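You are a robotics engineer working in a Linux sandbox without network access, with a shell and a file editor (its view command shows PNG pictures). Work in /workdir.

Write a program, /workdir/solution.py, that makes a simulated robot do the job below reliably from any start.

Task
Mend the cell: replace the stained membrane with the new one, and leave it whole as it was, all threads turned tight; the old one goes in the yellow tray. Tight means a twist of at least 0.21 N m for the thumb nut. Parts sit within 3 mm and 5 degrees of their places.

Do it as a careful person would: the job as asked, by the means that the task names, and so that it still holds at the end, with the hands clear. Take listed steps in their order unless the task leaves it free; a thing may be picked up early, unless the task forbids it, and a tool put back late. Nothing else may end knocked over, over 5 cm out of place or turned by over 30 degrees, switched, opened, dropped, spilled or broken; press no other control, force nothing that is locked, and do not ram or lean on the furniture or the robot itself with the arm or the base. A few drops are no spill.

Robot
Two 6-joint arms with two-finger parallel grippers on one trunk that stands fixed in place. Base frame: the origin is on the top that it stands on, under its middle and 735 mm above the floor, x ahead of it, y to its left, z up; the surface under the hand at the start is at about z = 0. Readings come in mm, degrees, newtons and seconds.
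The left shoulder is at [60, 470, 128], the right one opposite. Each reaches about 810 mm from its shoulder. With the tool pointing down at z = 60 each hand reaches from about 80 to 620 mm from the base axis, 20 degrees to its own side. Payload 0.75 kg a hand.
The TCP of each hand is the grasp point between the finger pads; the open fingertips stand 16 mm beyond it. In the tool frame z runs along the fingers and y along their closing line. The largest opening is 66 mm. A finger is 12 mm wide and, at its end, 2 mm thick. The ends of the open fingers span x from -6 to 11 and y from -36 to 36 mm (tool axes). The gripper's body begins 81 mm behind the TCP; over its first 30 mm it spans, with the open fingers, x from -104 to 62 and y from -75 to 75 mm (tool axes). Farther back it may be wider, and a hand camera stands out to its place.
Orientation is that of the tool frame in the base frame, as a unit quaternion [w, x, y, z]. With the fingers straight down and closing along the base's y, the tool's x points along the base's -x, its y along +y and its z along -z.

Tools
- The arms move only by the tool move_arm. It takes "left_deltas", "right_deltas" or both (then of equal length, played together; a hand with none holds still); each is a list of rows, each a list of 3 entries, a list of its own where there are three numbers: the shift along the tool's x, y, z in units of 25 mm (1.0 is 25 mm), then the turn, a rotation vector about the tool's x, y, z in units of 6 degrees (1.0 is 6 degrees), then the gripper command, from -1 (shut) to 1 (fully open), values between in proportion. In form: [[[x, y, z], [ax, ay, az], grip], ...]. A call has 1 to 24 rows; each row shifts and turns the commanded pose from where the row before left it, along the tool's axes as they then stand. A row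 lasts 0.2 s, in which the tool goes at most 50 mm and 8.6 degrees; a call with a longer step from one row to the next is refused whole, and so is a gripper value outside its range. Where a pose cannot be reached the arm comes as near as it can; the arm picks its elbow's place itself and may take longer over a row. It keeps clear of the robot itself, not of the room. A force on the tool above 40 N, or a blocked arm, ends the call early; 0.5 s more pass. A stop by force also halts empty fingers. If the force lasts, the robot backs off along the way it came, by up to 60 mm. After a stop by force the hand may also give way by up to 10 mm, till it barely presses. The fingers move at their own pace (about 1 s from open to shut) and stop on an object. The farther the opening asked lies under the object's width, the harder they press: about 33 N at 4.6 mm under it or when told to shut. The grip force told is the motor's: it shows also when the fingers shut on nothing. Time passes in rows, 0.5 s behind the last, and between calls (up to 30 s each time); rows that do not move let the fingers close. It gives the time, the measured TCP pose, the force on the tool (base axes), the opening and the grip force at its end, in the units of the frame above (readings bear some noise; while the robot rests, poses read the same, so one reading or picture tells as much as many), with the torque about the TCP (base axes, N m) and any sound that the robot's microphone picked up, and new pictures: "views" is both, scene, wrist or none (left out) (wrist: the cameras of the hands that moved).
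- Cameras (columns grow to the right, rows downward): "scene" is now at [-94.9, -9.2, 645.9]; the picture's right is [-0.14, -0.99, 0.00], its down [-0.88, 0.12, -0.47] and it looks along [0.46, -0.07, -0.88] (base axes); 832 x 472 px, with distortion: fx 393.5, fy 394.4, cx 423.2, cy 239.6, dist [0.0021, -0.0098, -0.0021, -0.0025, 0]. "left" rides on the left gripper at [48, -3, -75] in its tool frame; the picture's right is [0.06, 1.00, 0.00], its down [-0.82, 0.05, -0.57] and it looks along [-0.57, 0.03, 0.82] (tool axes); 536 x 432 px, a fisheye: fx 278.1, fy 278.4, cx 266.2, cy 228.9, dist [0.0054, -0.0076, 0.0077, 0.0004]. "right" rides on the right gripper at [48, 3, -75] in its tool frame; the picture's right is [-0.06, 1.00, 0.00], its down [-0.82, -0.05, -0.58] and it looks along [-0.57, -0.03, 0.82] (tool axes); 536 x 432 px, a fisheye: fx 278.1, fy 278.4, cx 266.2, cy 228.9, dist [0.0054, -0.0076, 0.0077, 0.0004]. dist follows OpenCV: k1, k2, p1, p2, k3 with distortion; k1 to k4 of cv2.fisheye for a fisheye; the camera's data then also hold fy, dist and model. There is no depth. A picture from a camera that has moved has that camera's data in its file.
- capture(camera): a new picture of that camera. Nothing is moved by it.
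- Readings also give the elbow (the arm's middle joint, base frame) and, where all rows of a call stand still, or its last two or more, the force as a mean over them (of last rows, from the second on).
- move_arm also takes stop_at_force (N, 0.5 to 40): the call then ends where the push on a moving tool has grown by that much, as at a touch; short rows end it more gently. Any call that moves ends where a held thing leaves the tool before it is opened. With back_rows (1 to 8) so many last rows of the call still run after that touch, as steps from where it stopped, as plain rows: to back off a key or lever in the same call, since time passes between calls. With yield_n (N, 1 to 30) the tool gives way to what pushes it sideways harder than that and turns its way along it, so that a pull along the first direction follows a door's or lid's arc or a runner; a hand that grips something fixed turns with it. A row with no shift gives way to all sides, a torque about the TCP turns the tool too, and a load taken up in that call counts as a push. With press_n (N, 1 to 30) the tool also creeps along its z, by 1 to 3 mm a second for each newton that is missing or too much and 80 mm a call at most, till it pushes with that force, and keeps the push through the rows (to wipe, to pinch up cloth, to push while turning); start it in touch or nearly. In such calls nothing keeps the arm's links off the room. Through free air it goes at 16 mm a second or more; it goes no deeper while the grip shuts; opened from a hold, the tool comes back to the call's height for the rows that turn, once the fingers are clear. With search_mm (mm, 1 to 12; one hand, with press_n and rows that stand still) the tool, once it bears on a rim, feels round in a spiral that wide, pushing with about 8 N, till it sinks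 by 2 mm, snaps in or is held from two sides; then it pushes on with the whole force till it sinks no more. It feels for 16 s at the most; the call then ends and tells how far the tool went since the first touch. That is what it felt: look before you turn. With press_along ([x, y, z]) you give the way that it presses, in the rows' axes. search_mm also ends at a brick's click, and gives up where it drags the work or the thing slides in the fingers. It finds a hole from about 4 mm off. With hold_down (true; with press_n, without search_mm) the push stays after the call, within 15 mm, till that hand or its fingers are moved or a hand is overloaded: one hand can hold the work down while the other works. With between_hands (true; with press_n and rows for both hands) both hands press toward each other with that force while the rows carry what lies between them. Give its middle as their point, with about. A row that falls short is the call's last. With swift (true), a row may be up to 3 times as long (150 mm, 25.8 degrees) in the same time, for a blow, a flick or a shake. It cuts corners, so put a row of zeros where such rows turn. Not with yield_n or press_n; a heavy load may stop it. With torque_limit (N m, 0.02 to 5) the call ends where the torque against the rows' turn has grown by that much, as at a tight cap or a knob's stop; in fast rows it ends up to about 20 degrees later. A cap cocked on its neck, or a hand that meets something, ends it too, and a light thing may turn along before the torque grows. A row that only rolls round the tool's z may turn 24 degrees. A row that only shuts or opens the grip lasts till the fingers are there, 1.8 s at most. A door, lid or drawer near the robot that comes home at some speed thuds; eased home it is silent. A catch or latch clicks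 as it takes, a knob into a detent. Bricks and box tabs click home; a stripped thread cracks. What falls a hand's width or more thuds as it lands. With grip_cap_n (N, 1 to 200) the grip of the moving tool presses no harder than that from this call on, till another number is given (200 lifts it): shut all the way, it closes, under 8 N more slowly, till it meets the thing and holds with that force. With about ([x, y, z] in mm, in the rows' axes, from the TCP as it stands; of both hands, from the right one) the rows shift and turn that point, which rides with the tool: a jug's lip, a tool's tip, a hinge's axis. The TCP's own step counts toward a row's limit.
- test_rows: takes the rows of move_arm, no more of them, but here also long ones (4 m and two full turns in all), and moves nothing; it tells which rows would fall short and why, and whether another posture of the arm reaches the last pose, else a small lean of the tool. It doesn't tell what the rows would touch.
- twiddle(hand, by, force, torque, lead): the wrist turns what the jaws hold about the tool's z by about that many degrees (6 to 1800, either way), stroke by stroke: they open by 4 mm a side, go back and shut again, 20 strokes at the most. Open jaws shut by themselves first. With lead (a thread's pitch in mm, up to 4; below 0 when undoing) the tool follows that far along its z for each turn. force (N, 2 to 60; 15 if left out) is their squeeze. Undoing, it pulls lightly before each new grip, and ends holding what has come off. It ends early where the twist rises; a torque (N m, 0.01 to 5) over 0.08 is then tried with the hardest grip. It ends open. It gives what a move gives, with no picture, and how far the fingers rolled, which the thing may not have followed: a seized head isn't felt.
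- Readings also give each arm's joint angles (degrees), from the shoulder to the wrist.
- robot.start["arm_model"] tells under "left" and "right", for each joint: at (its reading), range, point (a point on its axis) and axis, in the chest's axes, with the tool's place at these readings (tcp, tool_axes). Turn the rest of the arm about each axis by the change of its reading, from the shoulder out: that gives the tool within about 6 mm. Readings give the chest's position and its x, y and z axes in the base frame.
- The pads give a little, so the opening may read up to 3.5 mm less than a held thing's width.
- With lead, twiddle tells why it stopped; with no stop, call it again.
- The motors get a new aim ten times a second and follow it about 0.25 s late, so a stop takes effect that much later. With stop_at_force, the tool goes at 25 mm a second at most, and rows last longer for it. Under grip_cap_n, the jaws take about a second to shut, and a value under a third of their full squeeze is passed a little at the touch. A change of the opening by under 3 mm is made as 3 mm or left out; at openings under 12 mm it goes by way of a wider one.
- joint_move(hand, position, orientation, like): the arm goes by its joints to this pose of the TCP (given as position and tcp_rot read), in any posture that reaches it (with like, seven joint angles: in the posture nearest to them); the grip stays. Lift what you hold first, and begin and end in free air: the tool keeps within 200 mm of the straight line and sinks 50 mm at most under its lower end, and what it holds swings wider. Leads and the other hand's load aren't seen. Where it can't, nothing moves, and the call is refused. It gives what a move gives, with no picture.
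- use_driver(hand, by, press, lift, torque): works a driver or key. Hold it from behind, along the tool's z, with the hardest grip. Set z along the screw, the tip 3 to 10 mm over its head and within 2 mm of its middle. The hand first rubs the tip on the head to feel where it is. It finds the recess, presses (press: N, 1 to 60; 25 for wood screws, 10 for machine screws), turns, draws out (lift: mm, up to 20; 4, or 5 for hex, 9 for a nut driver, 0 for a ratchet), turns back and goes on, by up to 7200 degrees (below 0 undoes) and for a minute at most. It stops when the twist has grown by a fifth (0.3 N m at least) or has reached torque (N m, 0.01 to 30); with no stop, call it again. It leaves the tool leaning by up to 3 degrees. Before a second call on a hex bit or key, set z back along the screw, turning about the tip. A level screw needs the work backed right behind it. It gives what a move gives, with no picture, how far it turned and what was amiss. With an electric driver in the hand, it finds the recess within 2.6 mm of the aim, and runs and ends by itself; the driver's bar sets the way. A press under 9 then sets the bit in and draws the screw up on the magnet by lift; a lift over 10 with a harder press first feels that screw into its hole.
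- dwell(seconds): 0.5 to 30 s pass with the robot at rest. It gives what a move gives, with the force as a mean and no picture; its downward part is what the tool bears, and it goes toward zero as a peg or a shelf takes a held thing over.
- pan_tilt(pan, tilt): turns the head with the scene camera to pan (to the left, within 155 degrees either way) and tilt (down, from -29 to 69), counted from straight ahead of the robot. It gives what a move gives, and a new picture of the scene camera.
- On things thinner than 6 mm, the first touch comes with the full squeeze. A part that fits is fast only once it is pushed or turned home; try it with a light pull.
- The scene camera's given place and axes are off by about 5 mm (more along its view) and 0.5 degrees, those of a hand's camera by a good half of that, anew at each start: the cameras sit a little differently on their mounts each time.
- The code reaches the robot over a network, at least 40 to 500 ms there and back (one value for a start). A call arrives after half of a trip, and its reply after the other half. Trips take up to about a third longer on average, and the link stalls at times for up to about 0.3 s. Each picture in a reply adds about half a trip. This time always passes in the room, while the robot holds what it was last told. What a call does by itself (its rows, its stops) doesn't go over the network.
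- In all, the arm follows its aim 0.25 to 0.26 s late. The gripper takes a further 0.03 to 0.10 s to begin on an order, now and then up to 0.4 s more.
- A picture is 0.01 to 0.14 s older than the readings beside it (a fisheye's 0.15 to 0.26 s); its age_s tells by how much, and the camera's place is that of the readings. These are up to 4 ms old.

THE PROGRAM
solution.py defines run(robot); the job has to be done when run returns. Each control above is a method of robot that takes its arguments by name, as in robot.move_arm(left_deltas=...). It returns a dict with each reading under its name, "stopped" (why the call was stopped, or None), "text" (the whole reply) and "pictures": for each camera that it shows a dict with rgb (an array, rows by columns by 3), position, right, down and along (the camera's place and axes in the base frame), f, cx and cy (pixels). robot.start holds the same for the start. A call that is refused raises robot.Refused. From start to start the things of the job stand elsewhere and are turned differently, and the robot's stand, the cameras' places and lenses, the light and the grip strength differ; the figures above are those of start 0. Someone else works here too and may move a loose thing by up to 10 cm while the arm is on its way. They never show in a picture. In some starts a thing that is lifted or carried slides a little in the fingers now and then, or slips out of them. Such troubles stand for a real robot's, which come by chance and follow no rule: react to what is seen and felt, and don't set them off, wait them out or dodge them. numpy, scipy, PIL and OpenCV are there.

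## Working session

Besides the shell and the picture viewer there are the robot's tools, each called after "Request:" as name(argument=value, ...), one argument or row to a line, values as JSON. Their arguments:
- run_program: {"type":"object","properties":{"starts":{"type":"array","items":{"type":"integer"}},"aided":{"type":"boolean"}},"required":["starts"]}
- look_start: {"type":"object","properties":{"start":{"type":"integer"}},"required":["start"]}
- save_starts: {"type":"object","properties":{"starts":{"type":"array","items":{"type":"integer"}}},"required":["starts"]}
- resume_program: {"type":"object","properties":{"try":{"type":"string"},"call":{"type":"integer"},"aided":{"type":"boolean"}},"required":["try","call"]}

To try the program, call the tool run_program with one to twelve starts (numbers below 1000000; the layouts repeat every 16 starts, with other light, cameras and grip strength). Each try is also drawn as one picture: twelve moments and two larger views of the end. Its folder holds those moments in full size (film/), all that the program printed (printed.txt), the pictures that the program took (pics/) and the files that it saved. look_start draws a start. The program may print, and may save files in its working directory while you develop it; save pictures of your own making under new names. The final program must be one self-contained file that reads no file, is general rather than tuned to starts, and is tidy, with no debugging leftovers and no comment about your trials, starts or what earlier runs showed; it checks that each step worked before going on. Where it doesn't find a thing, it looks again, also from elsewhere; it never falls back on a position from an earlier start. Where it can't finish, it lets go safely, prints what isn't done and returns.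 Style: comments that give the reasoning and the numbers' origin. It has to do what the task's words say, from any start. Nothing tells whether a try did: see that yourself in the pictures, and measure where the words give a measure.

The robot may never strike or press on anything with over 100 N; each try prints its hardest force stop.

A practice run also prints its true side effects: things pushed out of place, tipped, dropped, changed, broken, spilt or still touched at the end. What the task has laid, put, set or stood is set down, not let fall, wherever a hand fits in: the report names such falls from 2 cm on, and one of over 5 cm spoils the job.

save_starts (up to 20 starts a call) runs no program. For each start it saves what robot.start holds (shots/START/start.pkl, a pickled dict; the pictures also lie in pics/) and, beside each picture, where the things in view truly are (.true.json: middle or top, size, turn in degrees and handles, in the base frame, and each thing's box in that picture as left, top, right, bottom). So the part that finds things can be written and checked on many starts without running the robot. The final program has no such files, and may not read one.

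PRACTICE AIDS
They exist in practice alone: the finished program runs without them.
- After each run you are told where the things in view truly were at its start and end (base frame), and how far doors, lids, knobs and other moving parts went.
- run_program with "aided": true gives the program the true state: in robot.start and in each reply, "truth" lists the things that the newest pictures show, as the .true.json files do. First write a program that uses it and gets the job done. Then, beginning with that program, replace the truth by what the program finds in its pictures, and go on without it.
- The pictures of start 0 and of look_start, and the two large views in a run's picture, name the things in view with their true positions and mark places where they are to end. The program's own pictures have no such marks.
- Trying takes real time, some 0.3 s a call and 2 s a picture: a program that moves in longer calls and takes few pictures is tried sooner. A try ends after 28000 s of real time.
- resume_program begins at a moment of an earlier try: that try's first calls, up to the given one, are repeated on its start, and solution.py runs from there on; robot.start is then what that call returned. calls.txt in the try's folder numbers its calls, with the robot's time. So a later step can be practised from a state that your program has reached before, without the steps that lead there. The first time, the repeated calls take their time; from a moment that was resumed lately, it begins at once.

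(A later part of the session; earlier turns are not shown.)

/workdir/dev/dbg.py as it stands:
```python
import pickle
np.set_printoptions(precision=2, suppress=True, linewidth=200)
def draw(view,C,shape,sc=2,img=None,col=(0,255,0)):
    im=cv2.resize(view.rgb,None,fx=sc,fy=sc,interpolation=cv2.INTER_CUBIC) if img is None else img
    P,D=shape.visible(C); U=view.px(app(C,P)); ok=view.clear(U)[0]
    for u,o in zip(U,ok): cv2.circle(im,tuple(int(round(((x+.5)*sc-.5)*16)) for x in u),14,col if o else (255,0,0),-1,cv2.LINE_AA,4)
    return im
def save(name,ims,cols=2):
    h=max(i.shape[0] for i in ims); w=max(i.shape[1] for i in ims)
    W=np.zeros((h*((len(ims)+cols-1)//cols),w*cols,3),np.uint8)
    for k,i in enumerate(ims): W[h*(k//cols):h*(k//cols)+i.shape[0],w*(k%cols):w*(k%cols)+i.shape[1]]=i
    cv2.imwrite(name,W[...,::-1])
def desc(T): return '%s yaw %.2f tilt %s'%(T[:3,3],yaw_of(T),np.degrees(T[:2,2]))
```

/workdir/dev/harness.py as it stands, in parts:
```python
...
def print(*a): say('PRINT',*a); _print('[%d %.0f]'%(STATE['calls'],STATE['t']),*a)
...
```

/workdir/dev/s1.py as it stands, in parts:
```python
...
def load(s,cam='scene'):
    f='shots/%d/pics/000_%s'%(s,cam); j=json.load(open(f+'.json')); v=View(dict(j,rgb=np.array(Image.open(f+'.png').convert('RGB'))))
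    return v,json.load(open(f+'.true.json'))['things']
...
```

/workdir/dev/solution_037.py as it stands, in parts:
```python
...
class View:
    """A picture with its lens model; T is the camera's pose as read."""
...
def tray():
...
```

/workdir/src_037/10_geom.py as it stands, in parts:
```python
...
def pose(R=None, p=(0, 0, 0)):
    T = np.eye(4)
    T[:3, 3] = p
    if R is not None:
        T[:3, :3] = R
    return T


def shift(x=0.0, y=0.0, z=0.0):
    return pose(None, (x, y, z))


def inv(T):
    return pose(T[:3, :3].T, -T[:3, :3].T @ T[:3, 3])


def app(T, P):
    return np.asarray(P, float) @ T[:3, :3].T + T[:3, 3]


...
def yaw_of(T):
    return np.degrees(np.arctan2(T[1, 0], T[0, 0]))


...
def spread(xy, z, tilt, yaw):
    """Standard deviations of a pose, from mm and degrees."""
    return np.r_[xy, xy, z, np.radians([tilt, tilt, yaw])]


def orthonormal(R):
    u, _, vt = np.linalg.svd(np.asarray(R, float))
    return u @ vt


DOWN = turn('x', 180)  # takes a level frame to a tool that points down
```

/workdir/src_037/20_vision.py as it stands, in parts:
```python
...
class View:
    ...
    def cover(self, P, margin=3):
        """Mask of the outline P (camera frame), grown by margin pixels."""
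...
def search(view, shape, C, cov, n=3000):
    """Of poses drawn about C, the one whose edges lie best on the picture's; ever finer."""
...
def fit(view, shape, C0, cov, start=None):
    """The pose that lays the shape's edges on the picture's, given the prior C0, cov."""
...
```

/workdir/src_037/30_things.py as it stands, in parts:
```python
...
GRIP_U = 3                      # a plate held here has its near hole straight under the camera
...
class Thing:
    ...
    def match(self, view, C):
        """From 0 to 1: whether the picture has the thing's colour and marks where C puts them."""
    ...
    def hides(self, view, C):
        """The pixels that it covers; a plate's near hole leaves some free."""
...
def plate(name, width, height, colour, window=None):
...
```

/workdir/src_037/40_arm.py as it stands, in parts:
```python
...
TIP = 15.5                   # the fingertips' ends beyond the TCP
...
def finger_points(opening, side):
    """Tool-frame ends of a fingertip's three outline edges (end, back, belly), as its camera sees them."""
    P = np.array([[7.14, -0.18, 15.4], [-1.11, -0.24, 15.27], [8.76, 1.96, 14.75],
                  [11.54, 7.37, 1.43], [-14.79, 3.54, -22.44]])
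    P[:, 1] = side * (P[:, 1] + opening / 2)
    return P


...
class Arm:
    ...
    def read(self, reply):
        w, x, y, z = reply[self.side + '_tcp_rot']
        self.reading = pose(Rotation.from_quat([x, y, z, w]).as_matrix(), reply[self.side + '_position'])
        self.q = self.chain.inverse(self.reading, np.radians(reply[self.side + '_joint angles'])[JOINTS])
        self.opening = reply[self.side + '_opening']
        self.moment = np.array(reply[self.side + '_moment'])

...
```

View /workdir/pics/m1005b.png

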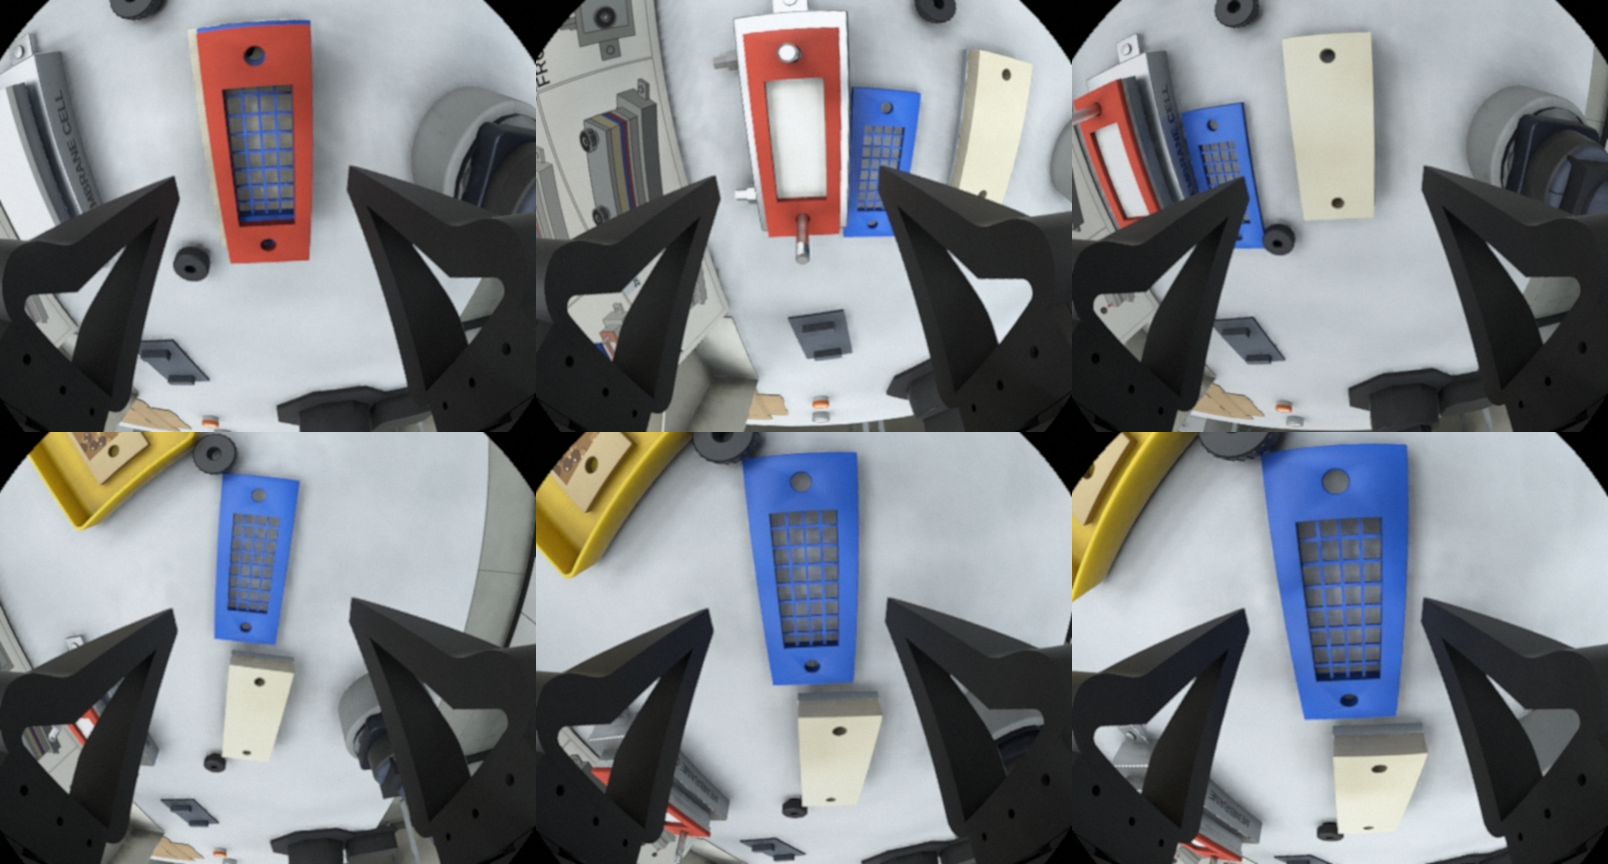

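```bash
cd /workdir/runs/037_start1005; python3 - <<'EOF'
from PIL import Image
ims=[Image.open('pics/%s_right.png'%n) for n in (347,354,356,360)]
w,h=ims[0].size
W=Image.new('RGB',(2*w,2*h))
for i,im in enumerate(ims): W.paste(im,((i%2)*w,(i//2)*h))
W=W.resize((int(2*w*1.4),int(2*h*1.4)),Image.LANCZOS)
W.save('/workdir/pics/m1005c.png')
EOF
cat /workdir/dev/build.sh; ls /workdir/dev; cat /workdir/dev/harness.py 2>/dev/null | head -120
```

```text
#!/bin/bash
# usage: build.sh [resume ck path or -] [extra files]
cd /workdir; r=${1:--}; shift
{ cat src/*.py dev/dbg.py; if [ "$r" = - ]; then echo "RESUME=None"; else echo "RESUME='$r'"; fi; cat dev/harness.py "$@"; } > solution.py
python3 -c "exec(open('solution.py').read())" && echo built
ba.py
base0.py
build.sh
cal0.pkl
cal15.pkl
cal5.pkl
ck.py
dbg.py
fsets.pkl
harness.py
job_collect.py
kin0.py
lib.py
lint.py
mont.py
rect.py
s1.pkl
s1.py
s2.py
s3.py
s4.py
s5.py
s6.pkl
s6.py
s7.py
solution_037.py
sub.py
t1.py
t10.py
t11.py
t12.py
t13.py
t14.py
t15.py
t16.py
t17.py
t18.py
t19.py
t2.py
t20.py
t21.py
t22.py
t23.py
t24.py
t25.py
t26.py
t3.py
t30.py
t31.py
t32.py
t33.py
t34.py
t35.py
t36.py
t4.py
t5.py
t6.py
t7.py
t8.py
t9.py
tw.py
vis0.py
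x1.py
x2.py
x3.py
x4.py
x5.py
x6.py
# ======== development harness (not part of the final program)
import os, traceback, time as _time
LOG=[]; STATE=dict(calls=0,t=0.,truth={},n=0)
class Proxy:
    def __init__(s,robot): s.r=robot; s.start=robot.start; s.Refused=robot.Refused
    def __getattr__(s,name):
        f=getattr(s.r,name)
        def call(**k):
            STATE['calls']+=1
            r=f(**k); STATE['t']=r.get('time_s',STATE['t'])
            if r.get('truth'): STATE['truth']=r['truth']
            if r.get('pictures'): STATE['pic']=list(r['pictures'].values())[0]
            if r.get('stopped'): say('STOPPED',r['stopped'])
            for l in r.get('text','').split('\n'):
                if 'sound' in l.lower() or 'heard' in l.lower() or 'short' in l.lower(): say('TEXT',l[:200])
            return r
        return call
LINES=[]; _print=print
def say(*a): LINES.append(' '.join(['[%d %.0f]'%(STATE['calls'],STATE['t'])]+[str(x) for x in a]))
def print(*a): say('PRINT',*a); _print('[%d %.0f]'%(STATE['calls'],STATE['t']),*a)
def d6(d): return '%s %s'%(np.round(d[:3],1),np.round(np.degrees(d[3:]),1))
def truth_of(name,near):
    c=[t for t in STATE['truth'] if t['name'] in name and 'centre' in t]
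    if not c: return ''
    t=min(c,key=lambda t:np.linalg.norm(np.array(t['centre'][:2])-near[:2,3])); return 'true %s z%s yaw %s tilt %s'%(t['centre'][:2],t['foot_top_z'][0],t['yaw'],t['tilt'])
_fit=fit
def fit(view,shape,C0,cov,start=None):
    f=_fit(view,shape,C0,cov,start); STATE['fit']=(f,C0,cov,shape,view); return f
def keep(tag,arm,ok,**k):
    f,C0,cov,shape,view=STATE['fit']
    LOG.append(dict(tag=tag,call=STATE['calls'],ok=ok,side=arm.side,pic={a:b for a,b in STATE['pic'].items() if a!='rgb'},C=f.C,C0=C0,cov=cov,quality=f.quality,P=shape.visible(f.C)[0].astype(np.float32),
        q=arm.q,where=arm.where(),camera=arm.camera(),mount=arm.mount,opening=arm.opening,hold=arm.hold,truth=[t for t in STATE['truth'] if any(w in t['name'] for w in('membrane','nut','frame','feed','block','clamp','tray'))],**k))
def patch(cls,name):
    def deco(g):
        f=getattr(cls,name); setattr(cls,name,lambda s,*a,**k:g(f,s,*a,**k))
    return deco
@patch(Arm,'read')
def _(f,s,reply):
    f(s,reply); s.reply=reply; s.force=np.array(reply[s.side+'_ft_force'])
@patch(Arm,'look')
def _(f,s,view,shape,T,*a,**k):
    r=f(s,view,shape,T,*a,**k); ft,C0,cov,_,_=STATE['fit']; d=gap(C0,ft.C)
    say('  look','cell' if callable(T) else 'thing','OK' if r is not None else 'FAIL','q %.2f n %d chi %.0f'%(ft.quality,ft.count,d@np.linalg.solve(cov,d)),d6(d),'' if r is None else r[:3,3].round(1))
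    keep('cell' if callable(T) else 'thing',s,r is not None); return r
@patch(Arm,'settle')
def _(f,s,T,*a,**k):
    c=STATE['calls']; r=f(s,T,*a,**k); say('  settle',r,STATE['calls']-c,'err',d6(s.error(T)),'trim',d6(s.trim)); return r
@patch(Arm,'find_mount')
def _(f,s):
    r=f(s); say('  mount',r,'%.2f'%STATE['fit'][0].quality,s.mount[:3,3].round(1)); return r
@patch(Arm,'jaws')
def _(f,s,o):
    r=f(s,o); say('  jaws',o,'->',s.opening,s.reply[s.side+'_finger_force'],'at',s.where()[:3,3].round(1),'F',s.force,'Mz',s.moment[2]); return r
@patch(Arm,'roll')
def _(f,s,d,*a,**k):
    r=f(s,d,*a,**k); say('  roll %.0f -> %.1f'%(d,s.roll_at()),'at',s.where()[:3,3].round(1),'F',s.force,'Mz',s.moment[2],'open',s.opening); return r
@patch(Job,'measure')
def _(f,s,arm,*a,**k):
    H=arm.hold; ok=False
    try: r=f(s,arm,*a,**k); ok=True; return r
    finally:
        ft=STATE['fit'][0]; say('  measure',arm.held.name,'OK' if ok else 'FAIL','q %.2f m %.2f'%(ft.quality,arm.held.match(STATE['fit'][4],ft.C)),d6(gap(H,arm.hold)),'at',arm.held_pose()[:3,3].round(1),truth_of(arm.held.name,arm.held_pose())); keep('held',arm,ok,name=arm.held.name)
_spot=spot
def spot(view,camera,thing,*a,**k):
    r=_spot(view,camera,thing,*a,**k); far=[x[0] for x in r if np.linalg.norm(x[1][:2,3]-r[0][1][:2,3])>25]
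    say('  spot',thing.name,'%.2f (%.2f)'%(r[0][0],max(far,default=0)),r[0][1][:3,3].round(1),'yaw %.1f z %g'%(yaw_of(r[0][1]),r[0][2]),truth_of(thing.name,r[0][1])); return r
@patch(Job,'lower')
def _(f,s,arm,T):
    c=STATE['calls']
    try: return f(s,arm,T)
    finally: say('  lower',STATE['calls']-c,d6(gap(T,arm.held_pose())),'F',arm.force)
@patch(Arm,'play')
def _(f,s,poses,**k):
    r=f(s,poses,**k)
    if STATE.get('verbose') is not None and s.held is not None: say('    play',len(poses),'held',d6(gap(STATE['verbose'],s.where()@s.hold)),'F',s.force,'M',s.moment)
    return r
@patch(Job,'shake_down')
def _(f,s,arm,cell,z,n):
    STATE['verbose']=cell
    try: r=f(s,arm,cell,z,n); say('  shake',z,None if r is None else gap(cell,r)[:2]); return r
    finally: STATE['verbose']=None
@patch(Job,'room')
def _(f,s,*a):
    r=f(s,*a); say('  room',a[0],r[:2,3],round(yaw_of(r))); return r
def checkpoint(job,k):
    r=job.robot; job.robot=None; rep=[a.reply for a in job.arms]
    for a in job.arms: a.robot=None; a.reply=None
    def plain(o,seen):
        if isinstance(o,(Thing,Arm,_Job,Calibration,Chain,Shape,Table)):
            if id(o) not in seen: seen[id(o)]=None; seen[id(o)]=(type(o).__name__,{n:plain(v,seen) for n,v in o.__dict__.items()})
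            return ('REF',id(o))
        if isinstance(o,(list,tuple)): return type(o)(plain(v,seen) for v in o)
        if isinstance(o,dict): return {n:plain(v,seen) for n,v in o.items()}
        return o
    seen={}; root=plain(job,seen)
    pickle.dump((root,seen,k,STATE['calls']),open('ck_%s.pkl'%k,'wb'))
    job.robot=r
    for a,x in zip(job.arms,rep): a.robot=r; a.reply=x
def restore(path,robot):
    root,seen,k,calls=pickle.load(open(path,'rb')); objs={i:object.__new__(globals()[v[0]]) for i,v in seen.items()}
    def build(o):
        if isinstance(o,tuple) and len(o)==2 and isinstance(o[0],str) and o[0]=='REF': return objs[o[1]]
        if isinstance(o,(list,tuple)): return type(o)(build(v) for v in o)
        if isinstance(o,dict): return {n:build(v) for n,v in o.items()}
        return o
    for i,v in seen.items(): objs[i].__dict__.update(build(v[1]))
    job=build(root); job.robot=robot
    for a in job.arms: a.robot=robot
    STATE['calls']=calls; return job,k
@patch(Job,'recover')
def _(f,s):
    say('RECOVER after',STATE.get('last_tb','')); return f(s)
_run,_Job=run,Job
def run(robot):
    global Job
    robot=Proxy(robot)
    try:
        resume=RESUME and robot.start.get('time_s',1)>0
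        if resume:
            job,first=restore('/workdir/runs/'+RESUME,robot)
```

View /workdir/pics/m1005c.png

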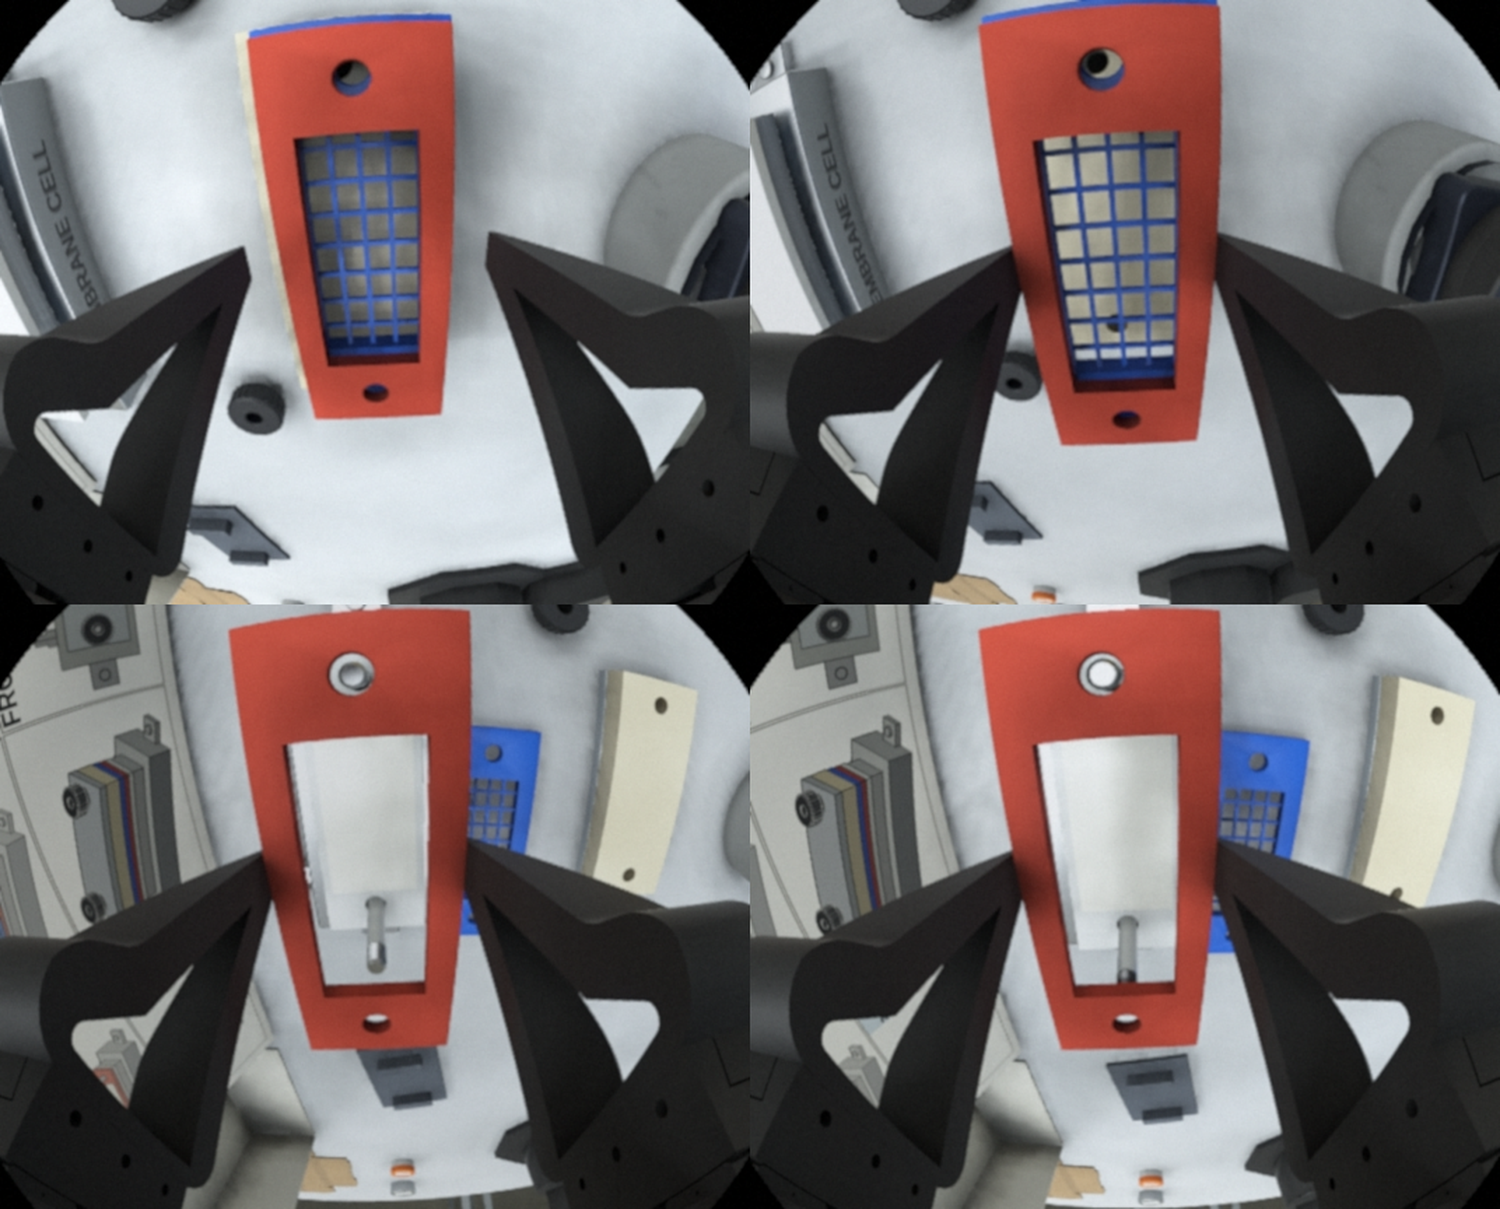

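```bash
cd /workdir; sed -n 120,200p dev/harness.py; cat dev/dbg.py | head -80; cat dev/lib.py | head -60; cat runs/037_start1005/pics/354_right.json; grep -h -B3 "measure seal frame" runs/035_start44/log.txt | head -40
```

```text
            job,first=restore('/workdir/runs/'+RESUME,robot)
            if 'refresh' in globals(): refresh(job)
            if 'experiment' in globals(): return experiment(job)
        else:
            job,first=_Job(robot),0
            if 'experiment' in globals(): return experiment(job)
        def wrap_step(k,what,step):
            def g():
                if STATE.get('k')!=k:
                    if k>first or not resume: checkpoint(job,k)
                    say('STEP',k,what)
                STATE['k']=k; step()
            return g
        steps=[(w,wrap_step(k,w,st)) for k,(w,st) in enumerate(job.steps()) if first<=k<globals().get('LAST',99)]
        class Shim:
            def __init__(s,r): pass
            def steps(s): return steps
            def __getattr__(s,n): return getattr(job,n)
        Job=Shim
        try: _run(robot)
        finally: Job=_Job
    except Exception: say('EXC',traceback.format_exc()[-1500:]); _print('EXC',traceback.format_exc()[-400:])
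    finally:
        pickle.dump(LOG,open('log.pkl','wb')); open('log.txt','w').write('\n'.join(LINES)+'\n')
@patch(_Job,'lay')
def _(f,s,thing,T):
    f(s,thing,T); say('  lay',thing.name,T[:3,3].round(1),'yaw %.0f tilt %.0f'%(yaw_of(T),tilt_of(T)),'flat',thing.flat,thing.T[2,3].round(1),truth_of(thing.name,T))
@patch(Arm,'rise')
def _(f,s,mm):
    r=f(s,mm); say('  rise %.1f -> %.1f'%(mm,r)); return r
import pickle
np.set_printoptions(precision=2, suppress=True, linewidth=200)
def draw(view,C,shape,sc=2,img=None,col=(0,255,0)):
    im=cv2.resize(view.rgb,None,fx=sc,fy=sc,interpolation=cv2.INTER_CUBIC) if img is None else img
    P,D=shape.visible(C); U=view.px(app(C,P)); ok=view.clear(U)[0]
    for u,o in zip(U,ok): cv2.circle(im,tuple(int(round(((x+.5)*sc-.5)*16)) for x in u),14,col if o else (255,0,0),-1,cv2.LINE_AA,4)
    return im
def save(name,ims,cols=2):
    h=max(i.shape[0] for i in ims); w=max(i.shape[1] for i in ims)
    W=np.zeros((h*((len(ims)+cols-1)//cols),w*cols,3),np.uint8)
    for k,i in enumerate(ims): W[h*(k//cols):h*(k//cols)+i.shape[0],w*(k%cols):w*(k%cols)+i.shape[1]]=i
    cv2.imwrite(name,W[...,::-1])
def desc(T): return '%s yaw %.2f tilt %s'%(T[:3,3],yaw_of(T),np.degrees(T[:2,2]))
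import glob
for _f in sorted(glob.glob('/workdir/src/*.py'))+['/workdir/dev/dbg.py']: exec(compile(open(_f).read(),_f,'exec'))
import json
from PIL import Image
def logview(run,e):
    for f in glob.glob('/workdir/runs/%s/pics/*_%s.json'%(run,e['side'])):
        j=json.load(open(f))
        if np.allclose(j['position'],e['pic']['position'],atol=1e-3) and abs(j['age_s']-e['pic']['age_s'])<1e-6:
            return View(dict(e['pic'],rgb=np.array(Image.open(f[:-5]+'.png').convert('RGB'))))
{"position": [148.4, -56.7, 158.9], "right": [-0.9995, 0.0197, -0.0252], "down": [0.0019, 0.8208, 0.5712], "along": [0.0319, 0.5708, -0.8204], "f": 278.1, "cx": 266.2, "cy": 228.9, "fy": 278.4, "dist": [0.0054, -0.0076, 0.0077, 0.0004], "model": "fisheye", "age_s": 0.238}[220 458]   look cell OK q 0.83 n 220 chi 7 [0.4 0.4 0.3] [ 0.2 -0.  -0. ] [323.8  89.    0.3]
[226 476]   settle True 5 err [ 0.4 -0.3  0. ] [-0.1 -0.  -0. ] trim [-0.2 -1.1  5.7] [-0.9  0.  -0.6]
[227 477]   jaws 0 -> 48.7 32.6 at [323.8  91.7  65. ] F [ 4.1 -6.8 -1.1] Mz 0.03
[229 481]   measure seal frame OK q 0.82 m 0.00 [ 0.2 -0.2  0.9] [ 0.7 -0.3  0.1] at [325.1  87.6 117.7] true [311.0, 84.0] z116.0 yaw -90.0 tilt 0
[231 485]   measure seal frame OK q 0.85 m 0.00 [ 0. -0.  0.] [-0.  0.  0.] at [239.6 247.5 119. ] true [225.0, 243.0] z117.0 yaw -90.0 tilt 1
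[231 485]   spot feed spacer 0.77 (0.05) [334.4 273.1  25.4] yaw 89.8 z 24 true [319.0, 268.0] z24.0 yaw -90.0 tilt 0
[231 485]   look thing OK q 0.93 n 132 chi 2 [ 0.  -0.4  0.7] [-0.  -0.1 -0.1] [334.8 273.2  24.4]
[233 495]   measure seal frame OK q 0.79 m 0.00 [-0.1  0.1  0. ] [ 0.4 -0.  -0. ] at [333.2 273.7  67.8] true [319.0, 270.0] z65.0 yaw -90.0 tilt 1
--
[336 720]   look thing OK q 0.86 n 122 chi 4 [-0.3  0.1  0.8] [ 0.1 -0.2  0.1] [331.3 271.   31.7]
[341 734]   settle True 4 err [-0.2  0.5 -0.4] [ 0.   0.2 -0.1] trim [ 1.7 -1.8  1.1] [-0.3  0.1 -0.4]
[342 736]   jaws 0 -> 48.7 32.3 at [330.7 273.8  48.5] F [-3.6  3.  -0.2] Mz 0.0
[344 738]   measure seal frame OK q 0.78 m 0.00 [ 0.5 -0.2  1. ] [ 0.9 -0.5  0.2] at [332.5 269.6  69.3] true [318.0, 266.0] z68.0 yaw -90.0 tilt 0
[346 741]   measure seal frame OK q 0.84 m 0.00 [ 0.1 -0.   0. ] [ 0.3 -0.  -0. ] at [327.   89.4 111. ] true [313.0, 86.0] z109.0 yaw -90.0 tilt 1
[349 751]   settle True 3 err [ 1.1 -0.7  1.2] [0. 0. 0.] trim [-0.2 -1.3  7. ] [-1.2  0.  -0.6]
[350 751]   measure seal frame OK q 0.84 m 0.00 [ 0.  0. -0.] [-0.1 -0.   0. ] at [323.   89.4 101.3] true [309.0, 86.0] z100.0 yaw -90.0 tilt 1
```

```bash
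cd /workdir; cat > dev/t40.py <<'EOF'
import glob,re,collections,numpy as np
W={'seal frame':50,'feed spacer':52,'cover block':54,'clamp plate':56,'stained membrane':48,'new membrane':48}
for f in sorted(glob.glob('/workdir/runs/0[23]*_start*/log.txt')):
    L=open(f).read().split('\n'); out=[]; forces=[]
    for i,l in enumerate(L):
        m=re.search(r'jaws 0 -> ([\d.]+) ([\d.]+)',l)
        if m:
            for l2 in L[i+1:i+3]:
                m2=re.search(r'measure (\w+ \w+) (OK|FAIL).*?\[\s*(\S+)\s+(\S+)\s+(\S+?)\s*\]',l2)
                if m2 and m2.group(1) in W:
                    out.append('%s%.1f/%s'%(m2.group(1)[:2],float(m.group(1))-W[m2.group(1)],m2.group(5))); forces.append(float(m.group(2))); break
    if len(out)>5: print(f.split('/')[-2],'F%.0f'%np.median(forces),' '.join(out))
EOF
python3 dev/t40.py | tail -48
```

```text
029_start32 F33 cl-0.6/0.4 co-0.7/1.2 fe-1.2/0.8 se-1.2/0.7 st-1.2/1.3 ne-1.2/-0.7 ne-1.2/0.3 se-1.2/0.5 fe-1.2/0.2 co-0.7/0. cl-0.6/-0.4
029_start33 F33 cl-0.6/0.4 co-0.6/0.6 fe-1.2/0.9 se-1.2/0.7 st-1.2/1.6 ne-1.2/-0.5 se-1.2/0.5 fe-1.2/0.3 co-0.6/0.1 cl-0.6/-0.4
029_start34 F33 cl-0.6/0.2 co-0.6/0.7 fe-1.1/0.6 se-1.4/0.4 st-1.3/0.8 ne-1.3/-0.4 se-1.4/0.1 fe-1.1/0.3 co-0.6/-0.2 cl-0.6/-0.5
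029_start35 F33 cl-0.5/0.9 cl-0.5/0.2 co-0.6/1.2 fe-1.3/1.1 se-1.2/1. st-1.3/1.4 st-1.3/0.9 ne-1.3/2.2 se-1.2/0.3 fe-1.3/0.1 co-0.6/0.2 cl-0.5/-0.3
029_start36 F33 cl-0.6/0.5 co-0.6/0.5 fe-1.1/1. se-1.4/1. st-1.3/1.4 st-1.3/1.8 ne-1.3/-0.1 se-1.0/1.5 fe-1.1/1.1 co-0.6/0.5 cl-0.6/0.
029_start38 F33 cl-0.7/1.3 co-0.8/0.6 fe-1.2/1.2 se-1.4/0.7 st-1.1/1.4 st-1.1/1.5 ne-1.1/-1.2 se-1.4/0.7 fe-1.2/0.5 co-0.8/0.3 cl-0.7/-0.6
029_start39 F33 cl-0.5/0.4 co-0.6/0.9 fe-1.3/0.9 se-1.1/0.9 st-1.2/1.3 ne-1.2/-0.2 se-1.1/0.1 fe-1.3/0.2 co-0.6/-0.2 cl-0.5/-0.5
029_start40 F33 cl-0.6/0.6 co-0.7/0.6 fe-1.2/0.9 se-1.2/0.8 st-1.2/1.2 st-1.2/1. ne-1.2/0.4 se-1.2/1.1 fe-1.2/0.6 co-0.7/0.2 cl-0.6/-0.2
029_start42 F33 cl-0.5/0.3 co-0.6/0.9 fe-1.3/0.9 se-1.2/0.6 st-1.3/0.9 ne-1.3/-0.6 ne-1.3/-0. se-1.2/0.9 fe-1.3/0.9 co-0.6/-0.1 cl-0.5/-0.1
029_start46 F33 cl-0.6/0.5 co-0.8/0.9 fe-1.3/1.3 se-1.3/1.3 st-1.2/1.5 st-1.2/0.8 ne-1.2/0.2 se-1.3/0.7 fe-1.3/0.5 co-0.8/0.1 cl-0.6/-0.1
035_start106 F33 cl-0.6/0.5 co-0.6/0.5 fe-1.2/0.7 se-1.2/0.4 st-1.2/0.9 ne-1.2/-0.8 ne-1.2/-0.4 se-1.2/0.3 fe-1.2/1.3 co-0.6/-0.1 cl-0.6/-0.
035_start115 F33 cl-0.5/0.6 co-0.8/0.8 fe-1.1/1.1 se-1.4/1.3 st-1.3/1.3 st-1.3/0.7 ne-1.3/1.6 se-1.4/0.1 fe-1.1/0.2 co-0.8/-0.2 cl-0.5/-0.4
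035_start142 F33 cl-0.6/0.8 co-0.7/0.9 fe-1.2/1.2 se-1.2/1.2 st-1.2/1.4 st-1.2/1.2 ne-1.2/0.2 se-1.2/0.5 fe-1.2/0.5 co-0.7/0.1 cl-0.6/-0.5
035_start154 F33 cl-0.6/0.3 co-0.6/0.7 fe-1.2/0.7 se-1.2/0.8 st-1.2/0.9 ne-1.2/-0.5 ne-1.2/0. se-1.2/0.4 fe-1.2/0.4 co-0.6/-0.2 cl-0.6/-0.1
035_start155 F33 cl-0.6/0.3 co-0.8/1.1 fe-1.2/1.1 fe-1.2/-4.6 se-1.1/1.4 st-1.3/2.6 ne-1.3/0.2 se-1.1/0.9 fe-1.2/0.2 co-0.8/0.2 cl-0.6/-0.2
035_start178 F33 cl-0.6/0. co-0.7/0.8 fe-1.2/0.8 se-1.1/1. st-1.2/1. ne-1.2/-0.2 se-1.1/0.4 fe-1.2/0.4 co-0.7/0. cl-0.6/-0.4
035_start193 F33 cl-0.6/0.1 co-0.7/0.5 fe-1.1/1. se-1.2/0.7 st-1.3/1.7 ne-1.3/-0.3 se-1.2/0.1 fe-1.1/0.2 co-0.7/-0.2 cl-0.6/-0.5
035_start32 F33 cl-0.6/0.3 co-0.7/0.8 fe-1.2/0.9 se-1.2/0.9 st-1.2/1. ne-1.2/-0.5 ne-1.2/0.3 se-1.2/0.4 fe-1.2/0.5 co-0.7/0.3 cl-0.6/0.1
035_start44 F33 cl-0.6/0.4 co-0.7/1. fe-1.1/1. se-1.3/0.9 st-1.2/1.4 st-1.2/0.2 ne-1.2/-0.1 se-1.3/1. fe-1.1/1.3 co-0.7/0.5 cl-0.6/-0.2
035_start47 F33 cl-0.6/0.8 co-0.8/0.6 fe-1.2/0.7 se-1.2/0.5 st-1.2/1.3 st-1.2/0.7 ne-1.2/-0.5 se-1.2/0.2 fe-1.2/-0. co-0.8/-0.2 cl-0.6/-0.4
```

```bash
cd /workdir; cat > solution.py <<'EOF'
def run(robot):
    s=robot.start
    print({k:v for k,v in s.items() if k.startswith('right_')})
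    print(s['text'][:600])
EOF
```

```text
(no output)
```

Request:
resume_program(
  try="037_start1005",
  call=308,
  aided=true,
)

```text
start 1005: the program ran to its end; ended at 703 s after 0 calls; force stops 0; side effects: mc seal is still touched; mc spacer is still touched; picture: runs/038_start1005/film.png
truly, at the start (base frame, mm): new membrane middle [295.0, 264.0, 21.0], turned -80.0 degrees; seal frame middle [310.0, -15.0, 51.0], turned -90.0 degrees; feed spacer middle [310.0, -15.0, 57.0], turned -90.0 degrees; cover block middle [310.0, -15.0, 69.0], turned -90.0 degrees; clamp plate middle [310.0, -15.0, 81.0], turned -90.0 degrees; thumb nut middle [310.0, 37.0, 93.0], turned -90.0 degrees; thumb nut middle [310.0, -67.0, 93.0], turned -90.0 degrees; stained membrane middle [310.0, -15.0, 45.0], turned -90.0 degrees; yellow tray inside top [230.0, -250.0, 4.0], turned -90.0 degrees; cell leaflet middle [504.0, -15.0, 133.0], turned -90.0 degrees; tray middle [230.0, -250.0, 14.0], turned -90.0 degrees; membrane rest middle [295.0, 264.0, 9.0], turned -80.0 degrees; box leaflet middle [620.0, 311.0, 133.0], turned -180.0 degrees; model leaflet middle [620.0, -341.0, 133.0], turned 0.0 degrees; oxygen stem middle [318.0, -550.0, 53.0], turned 90.0 degrees; brown sample box right front ear middle [456.0, 464.0, 2.0], turned to -0.0 degrees (shut 90.0, open 0.0)
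truly, at the end (base frame, mm): new membrane middle [309.0, -14.0, 45.0], turned -90.0 degrees; seal frame middle [149.0, -8.0, 34.0], turned -91.0 degrees; feed spacer middle [149.0, -11.0, 28.0], turned -91.0 degrees; cover block middle [153.0, -13.0, 16.0], turned -90.0 degrees; clamp plate middle [153.0, -12.0, 4.0], turned -90.0 degrees; thumb nut middle [211.0, 80.0, 9.0], turned -144.0 degrees; thumb nut middle [210.0, -108.0, 9.0], turned -80.0 degrees; stained membrane middle [231.0, -245.0, 7.0], turned -91.0 degrees; yellow tray inside top [230.0, -250.0, 4.0], turned -90.0 degrees; tray middle [230.0, -250.0, 14.0], turned -90.0 degrees; membrane rest middle [295.0, 264.0, 9.0], turned -80.0 degrees; desiccant pot middle [300.0, 520.0, 10.0], turned 175.0 degrees; cell leaflet middle [504.0, -15.0, 133.0], turned -90.0 degrees; brown sample box right front ear middle [456.0, 464.0, 2.0], turned to -0.0 degrees (shut 90.0, open 0.0); brown sample box inner wall middle [403.0, 570.0, 2.0], turned to 0.0 degrees (shut 90.0, open 0.0); powder tin middle [300.0, 640.0, 10.0], turned -170.0 degrees
truly, parts that move: brown sample box right front ear turns from 90 (shut) to 0 (open) degrees: -0 at the start, -0 to -0 on the way, -0 at the end; brown sample box inner wall turns from 90 (shut) to 0 (open) degrees: 0 at the start, 0 to 0 on the way, 0 at the end
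{'right_position': [149.9, -10.2, 47.4], 'right_tcp_rot': [-0.009, 0.721, -0.693, 0.009], 'right_ft_force': [0.4, 1.9, 0.0], 'right_mean force': [0.71, 3.53, -0.32], 'right_moment': [0.11, 0.03, 0.05], 'right_opening': 50.0, 'right_finger_force': 33.0, 'right_joint angles': [79.5, 27.7, 0.0, 85.7, -1.5, 66.4, -12.3], 'right_elbow': [95.1, -281.0, 366.1]}
time_s: 702.9
left_position: [206.1, 338.1, 280.6]
left_tcp_rot: [0.011, 0.566, 0.823, 0.038]
left_ft_force: [-0.6, -0.2, -0.5]
left_mean force: [-0.92, -0.63, -0.3]
left_moment: [-0.02, 0.0, 0.08]
left_opening: 57.7
left_finger_force: 0.0
left_joint angles: [46.6, -30.0, 0.0, 108.0, -4.6, 101.6, -23.4]
left_elbow: [-7.8, 542.2, 418.0]
right_position: [149.9, -10.2, 47.4]
right_tcp_rot: [-0.009, 0.721, -0.693, 0.009]
right_ft_force: [0.4, 1.9, 0.0]
right_mean force: [0.71, 3.53, -0.32]
right_moment: [0.11, 0.03, 0.05]
right_opening: 50.0
right_finger_force: 33.0
right_joint angles: [79.5, 27.7
```

```bash
cd /workdir; cp dev/solution_037.py solution.py; cat > dev/t41.py <<'EOF'
exec(open('/workdir/dev/lib.py').read())
import os
def pics(run):
    out=[]
    for f in sorted(glob.glob('/workdir/runs/%s/pics/*.json'%run)):
        j=json.load(open(f)); out.append((os.path.basename(f)[:-5],j))
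    return out
def view_of(run,name):
    j=json.load(open('/workdir/runs/%s/pics/%s.json'%(run,name)))
    return View(dict(j,rgb=np.array(Image.open('/workdir/runs/%s/pics/%s.png'%(run,name)).convert('RGB'))))
if __name__=='__main__':
    ims=[]
    for s in (1004,1009,1000):
        run='037_start%d'%s; P=pics(run)
        sc=[i for i,(n,j) in enumerate(P) if 'scene' in n]
        print(s,[P[i][0] for i in sc])
        i=sc[-2]
        for n,j in P[i+1:i+3]:
            print(n,j['position']); ims.append(view_of(run,n).rgb)
    save('/workdir/pics/tray.png',ims[0::2]+ims[1::2],3)
EOF
python3 dev/t41.py
```

```text
1004 ['000_scene', '004_scene', '005_scene', '006_scene', '007_scene', '083_scene', '155_scene', '184_scene', '296_scene', '325_scene', '671_scene']
327_right [240.6, -194.1, 126.1]
335_right [239.1, -190.5, 139.4]
1009 ['000_scene', '004_scene', '005_scene', '006_scene', '007_scene', '101_scene', '175_scene', '205_scene', '305_scene', '639_scene']
307_right [178.2, -254.1, 130.6]
316_right [178.3, -250.7, 137.7]
1000 ['000_scene', '004_scene', '005_scene', '006_scene', '007_scene', '104_scene', '172_scene', '197_scene', '302_scene', '346_scene', '689_scene']
348_right [217.4, -247.0, 127.5]
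357_right [221.2, -240.7, 135.5]
```

View /workdir/pics/tray.png

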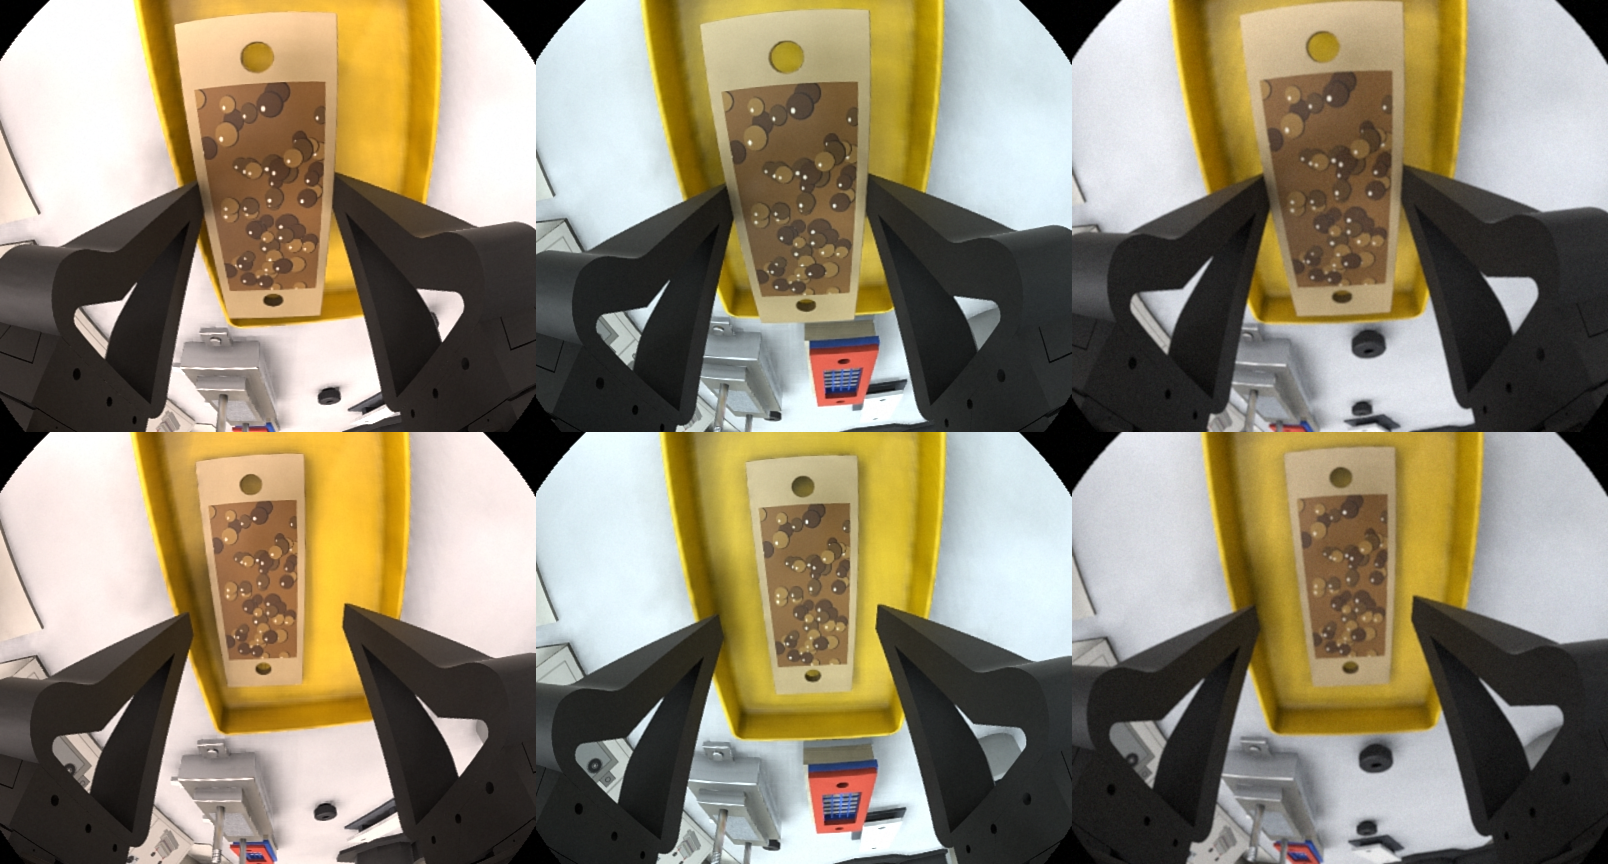

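```bash
cd /workdir; cat > dev/t42.py <<'EOF'
exec(open('/workdir/dev/t41.py').read().split("if __name__")[0])
truth={1000:(227-230,-197+200),1001:(196-197,68-75),1002:(3,-2),1003:(5,-2),1004:(20,3),1005:(1,5),1006:(-2,7),1007:(5,9),1008:(-3,3),1009:(-3,5),1010:(1,6)}
old=plate('stained membrane', 48, 6, (0.93, 0.83, 0.63), (88, 40)); tr=tray()
ims=[]
for s in truth:
    run='037_start%d'%s; P=pics(run)
    sc=[i for i,(n,j) in enumerate(P) if 'scene' in n]
    n,j=P[sc[-2]+1]; view=view_of(run,n); side=n.split('_')[1]
    sg=1 if side=='left' else -1
    mount=pose(orthonormal(np.array([[0.06*sg,1,0],[-0.82,0.05*sg,-0.57],[-0.57,0.03*sg,0.82]]).T),(48,-3*sg,-75))
    hold=inv(shift(GRIP_U,0,1.5+TIP)@DOWN)
    rows, cols = np.indices((view.h, view.w)); view.blind = np.hypot(cols - view.c[0], rows - view.c[1]) > 285
    for sd in (-1, 1):
        a, b, c, d, e = finger_points(47, sd)
        view.blind |= view.cover(app(inv(mount), [a, c, c + 2 * (d - c), [14, sd * 120, -20], [-20, sd * 120, -70], b + 2.2 * (e - b), b]))
    f=fit(view,old.shape,inv(mount)@hold,np.diag(spread(4,4,2,2)**2))
    view.blind|=old.hides(view,f.C)
    C0=f.C@shift(z=-39)
    g=fit(view,tr.shape,C0,np.diag(spread(10,2,1,4)**2))
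    D=inv(g.C)@f.C
    R=view.T@g.C
    print(s,n,'q %.2f %.2f n %d match %.2f'%(f.quality,g.quality,g.count,tr.match(view,g.C)),'offset',(R[:3,:3]@D[:3,3]).round(1),'yaw %.1f'%yaw_of(D),'true',truth[s],'sd',np.sqrt(np.diag(g.cov))[:3].round(1))
    ims.append(draw(view,g.C,tr.shape,1))
save('/workdir/pics/tray2.png',ims,4)
EOF
python3 dev/t42.py
```

```text
1000 348_right q 0.85 0.86 n 50 match 0.46 offset [-6.5 -7.4 40.4] yaw 0.6 true (-3, 3) sd [0.8 0.1 0.2]
1001 322_left q 0.83 0.86 n 37 match 0.56 offset [ 1.5 -4.5 38.3] yaw 0.5 true (-1, -7) sd [1.1 0.1 0.2]
1002 315_left q 0.70 0.50 n 42 match 0.01 offset [-27.7  35.6  35.3] yaw -1.4 true (3, -2) sd [0.3 0.9 0.9]
1003 304_right q 0.87 0.82 n 53 match 0.47 offset [-0.2 -8.9 43.7] yaw 1.0 true (5, -2) sd [0.8 0.1 0.3]
1004 327_right q 0.88 0.78 n 48 match 0.37 offset [15.9 -0.6 39.9] yaw -3.3 true (20, 3) sd [0.9 0.1 0.3]
1005 294_right q 0.84 0.85 n 36 match 0.51 offset [-3.3 -0.2 44.9] yaw -0.3 true (1, 5) sd [0.9 0.1 0.2]
1006 349_right q 0.84 0.84 n 47 match 0.47 offset [-7.5 -1.9 36.3] yaw -0.3 true (-2, 7) sd [0.9 0.1 0.3]
1007 312_right q 0.80 0.82 n 35 match 0.53 offset [ 4.4  2.8 38.8] yaw 3.6 true (5, 9) sd [1.  0.1 0.2]
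1008 313_left q 0.69 0.52 n 61 match 0.01 offset [-23.3  27.7  38.1] yaw -0.1 true (-3, 3) sd [0.3 0.2 0.2]
1009 307_right q 0.86 0.64 n 36 match 0.40 offset [ 2.3  7.9 41.8] yaw -1.3 true (-3, 5) sd [1.1 0.1 0.3]
1010 284_right q 0.84 0.89 n 47 match 0.48 offset [-3.7 -3.4 40. ] yaw 0.3 true (1, 6) sd [0.8 0.1 0.2]
```

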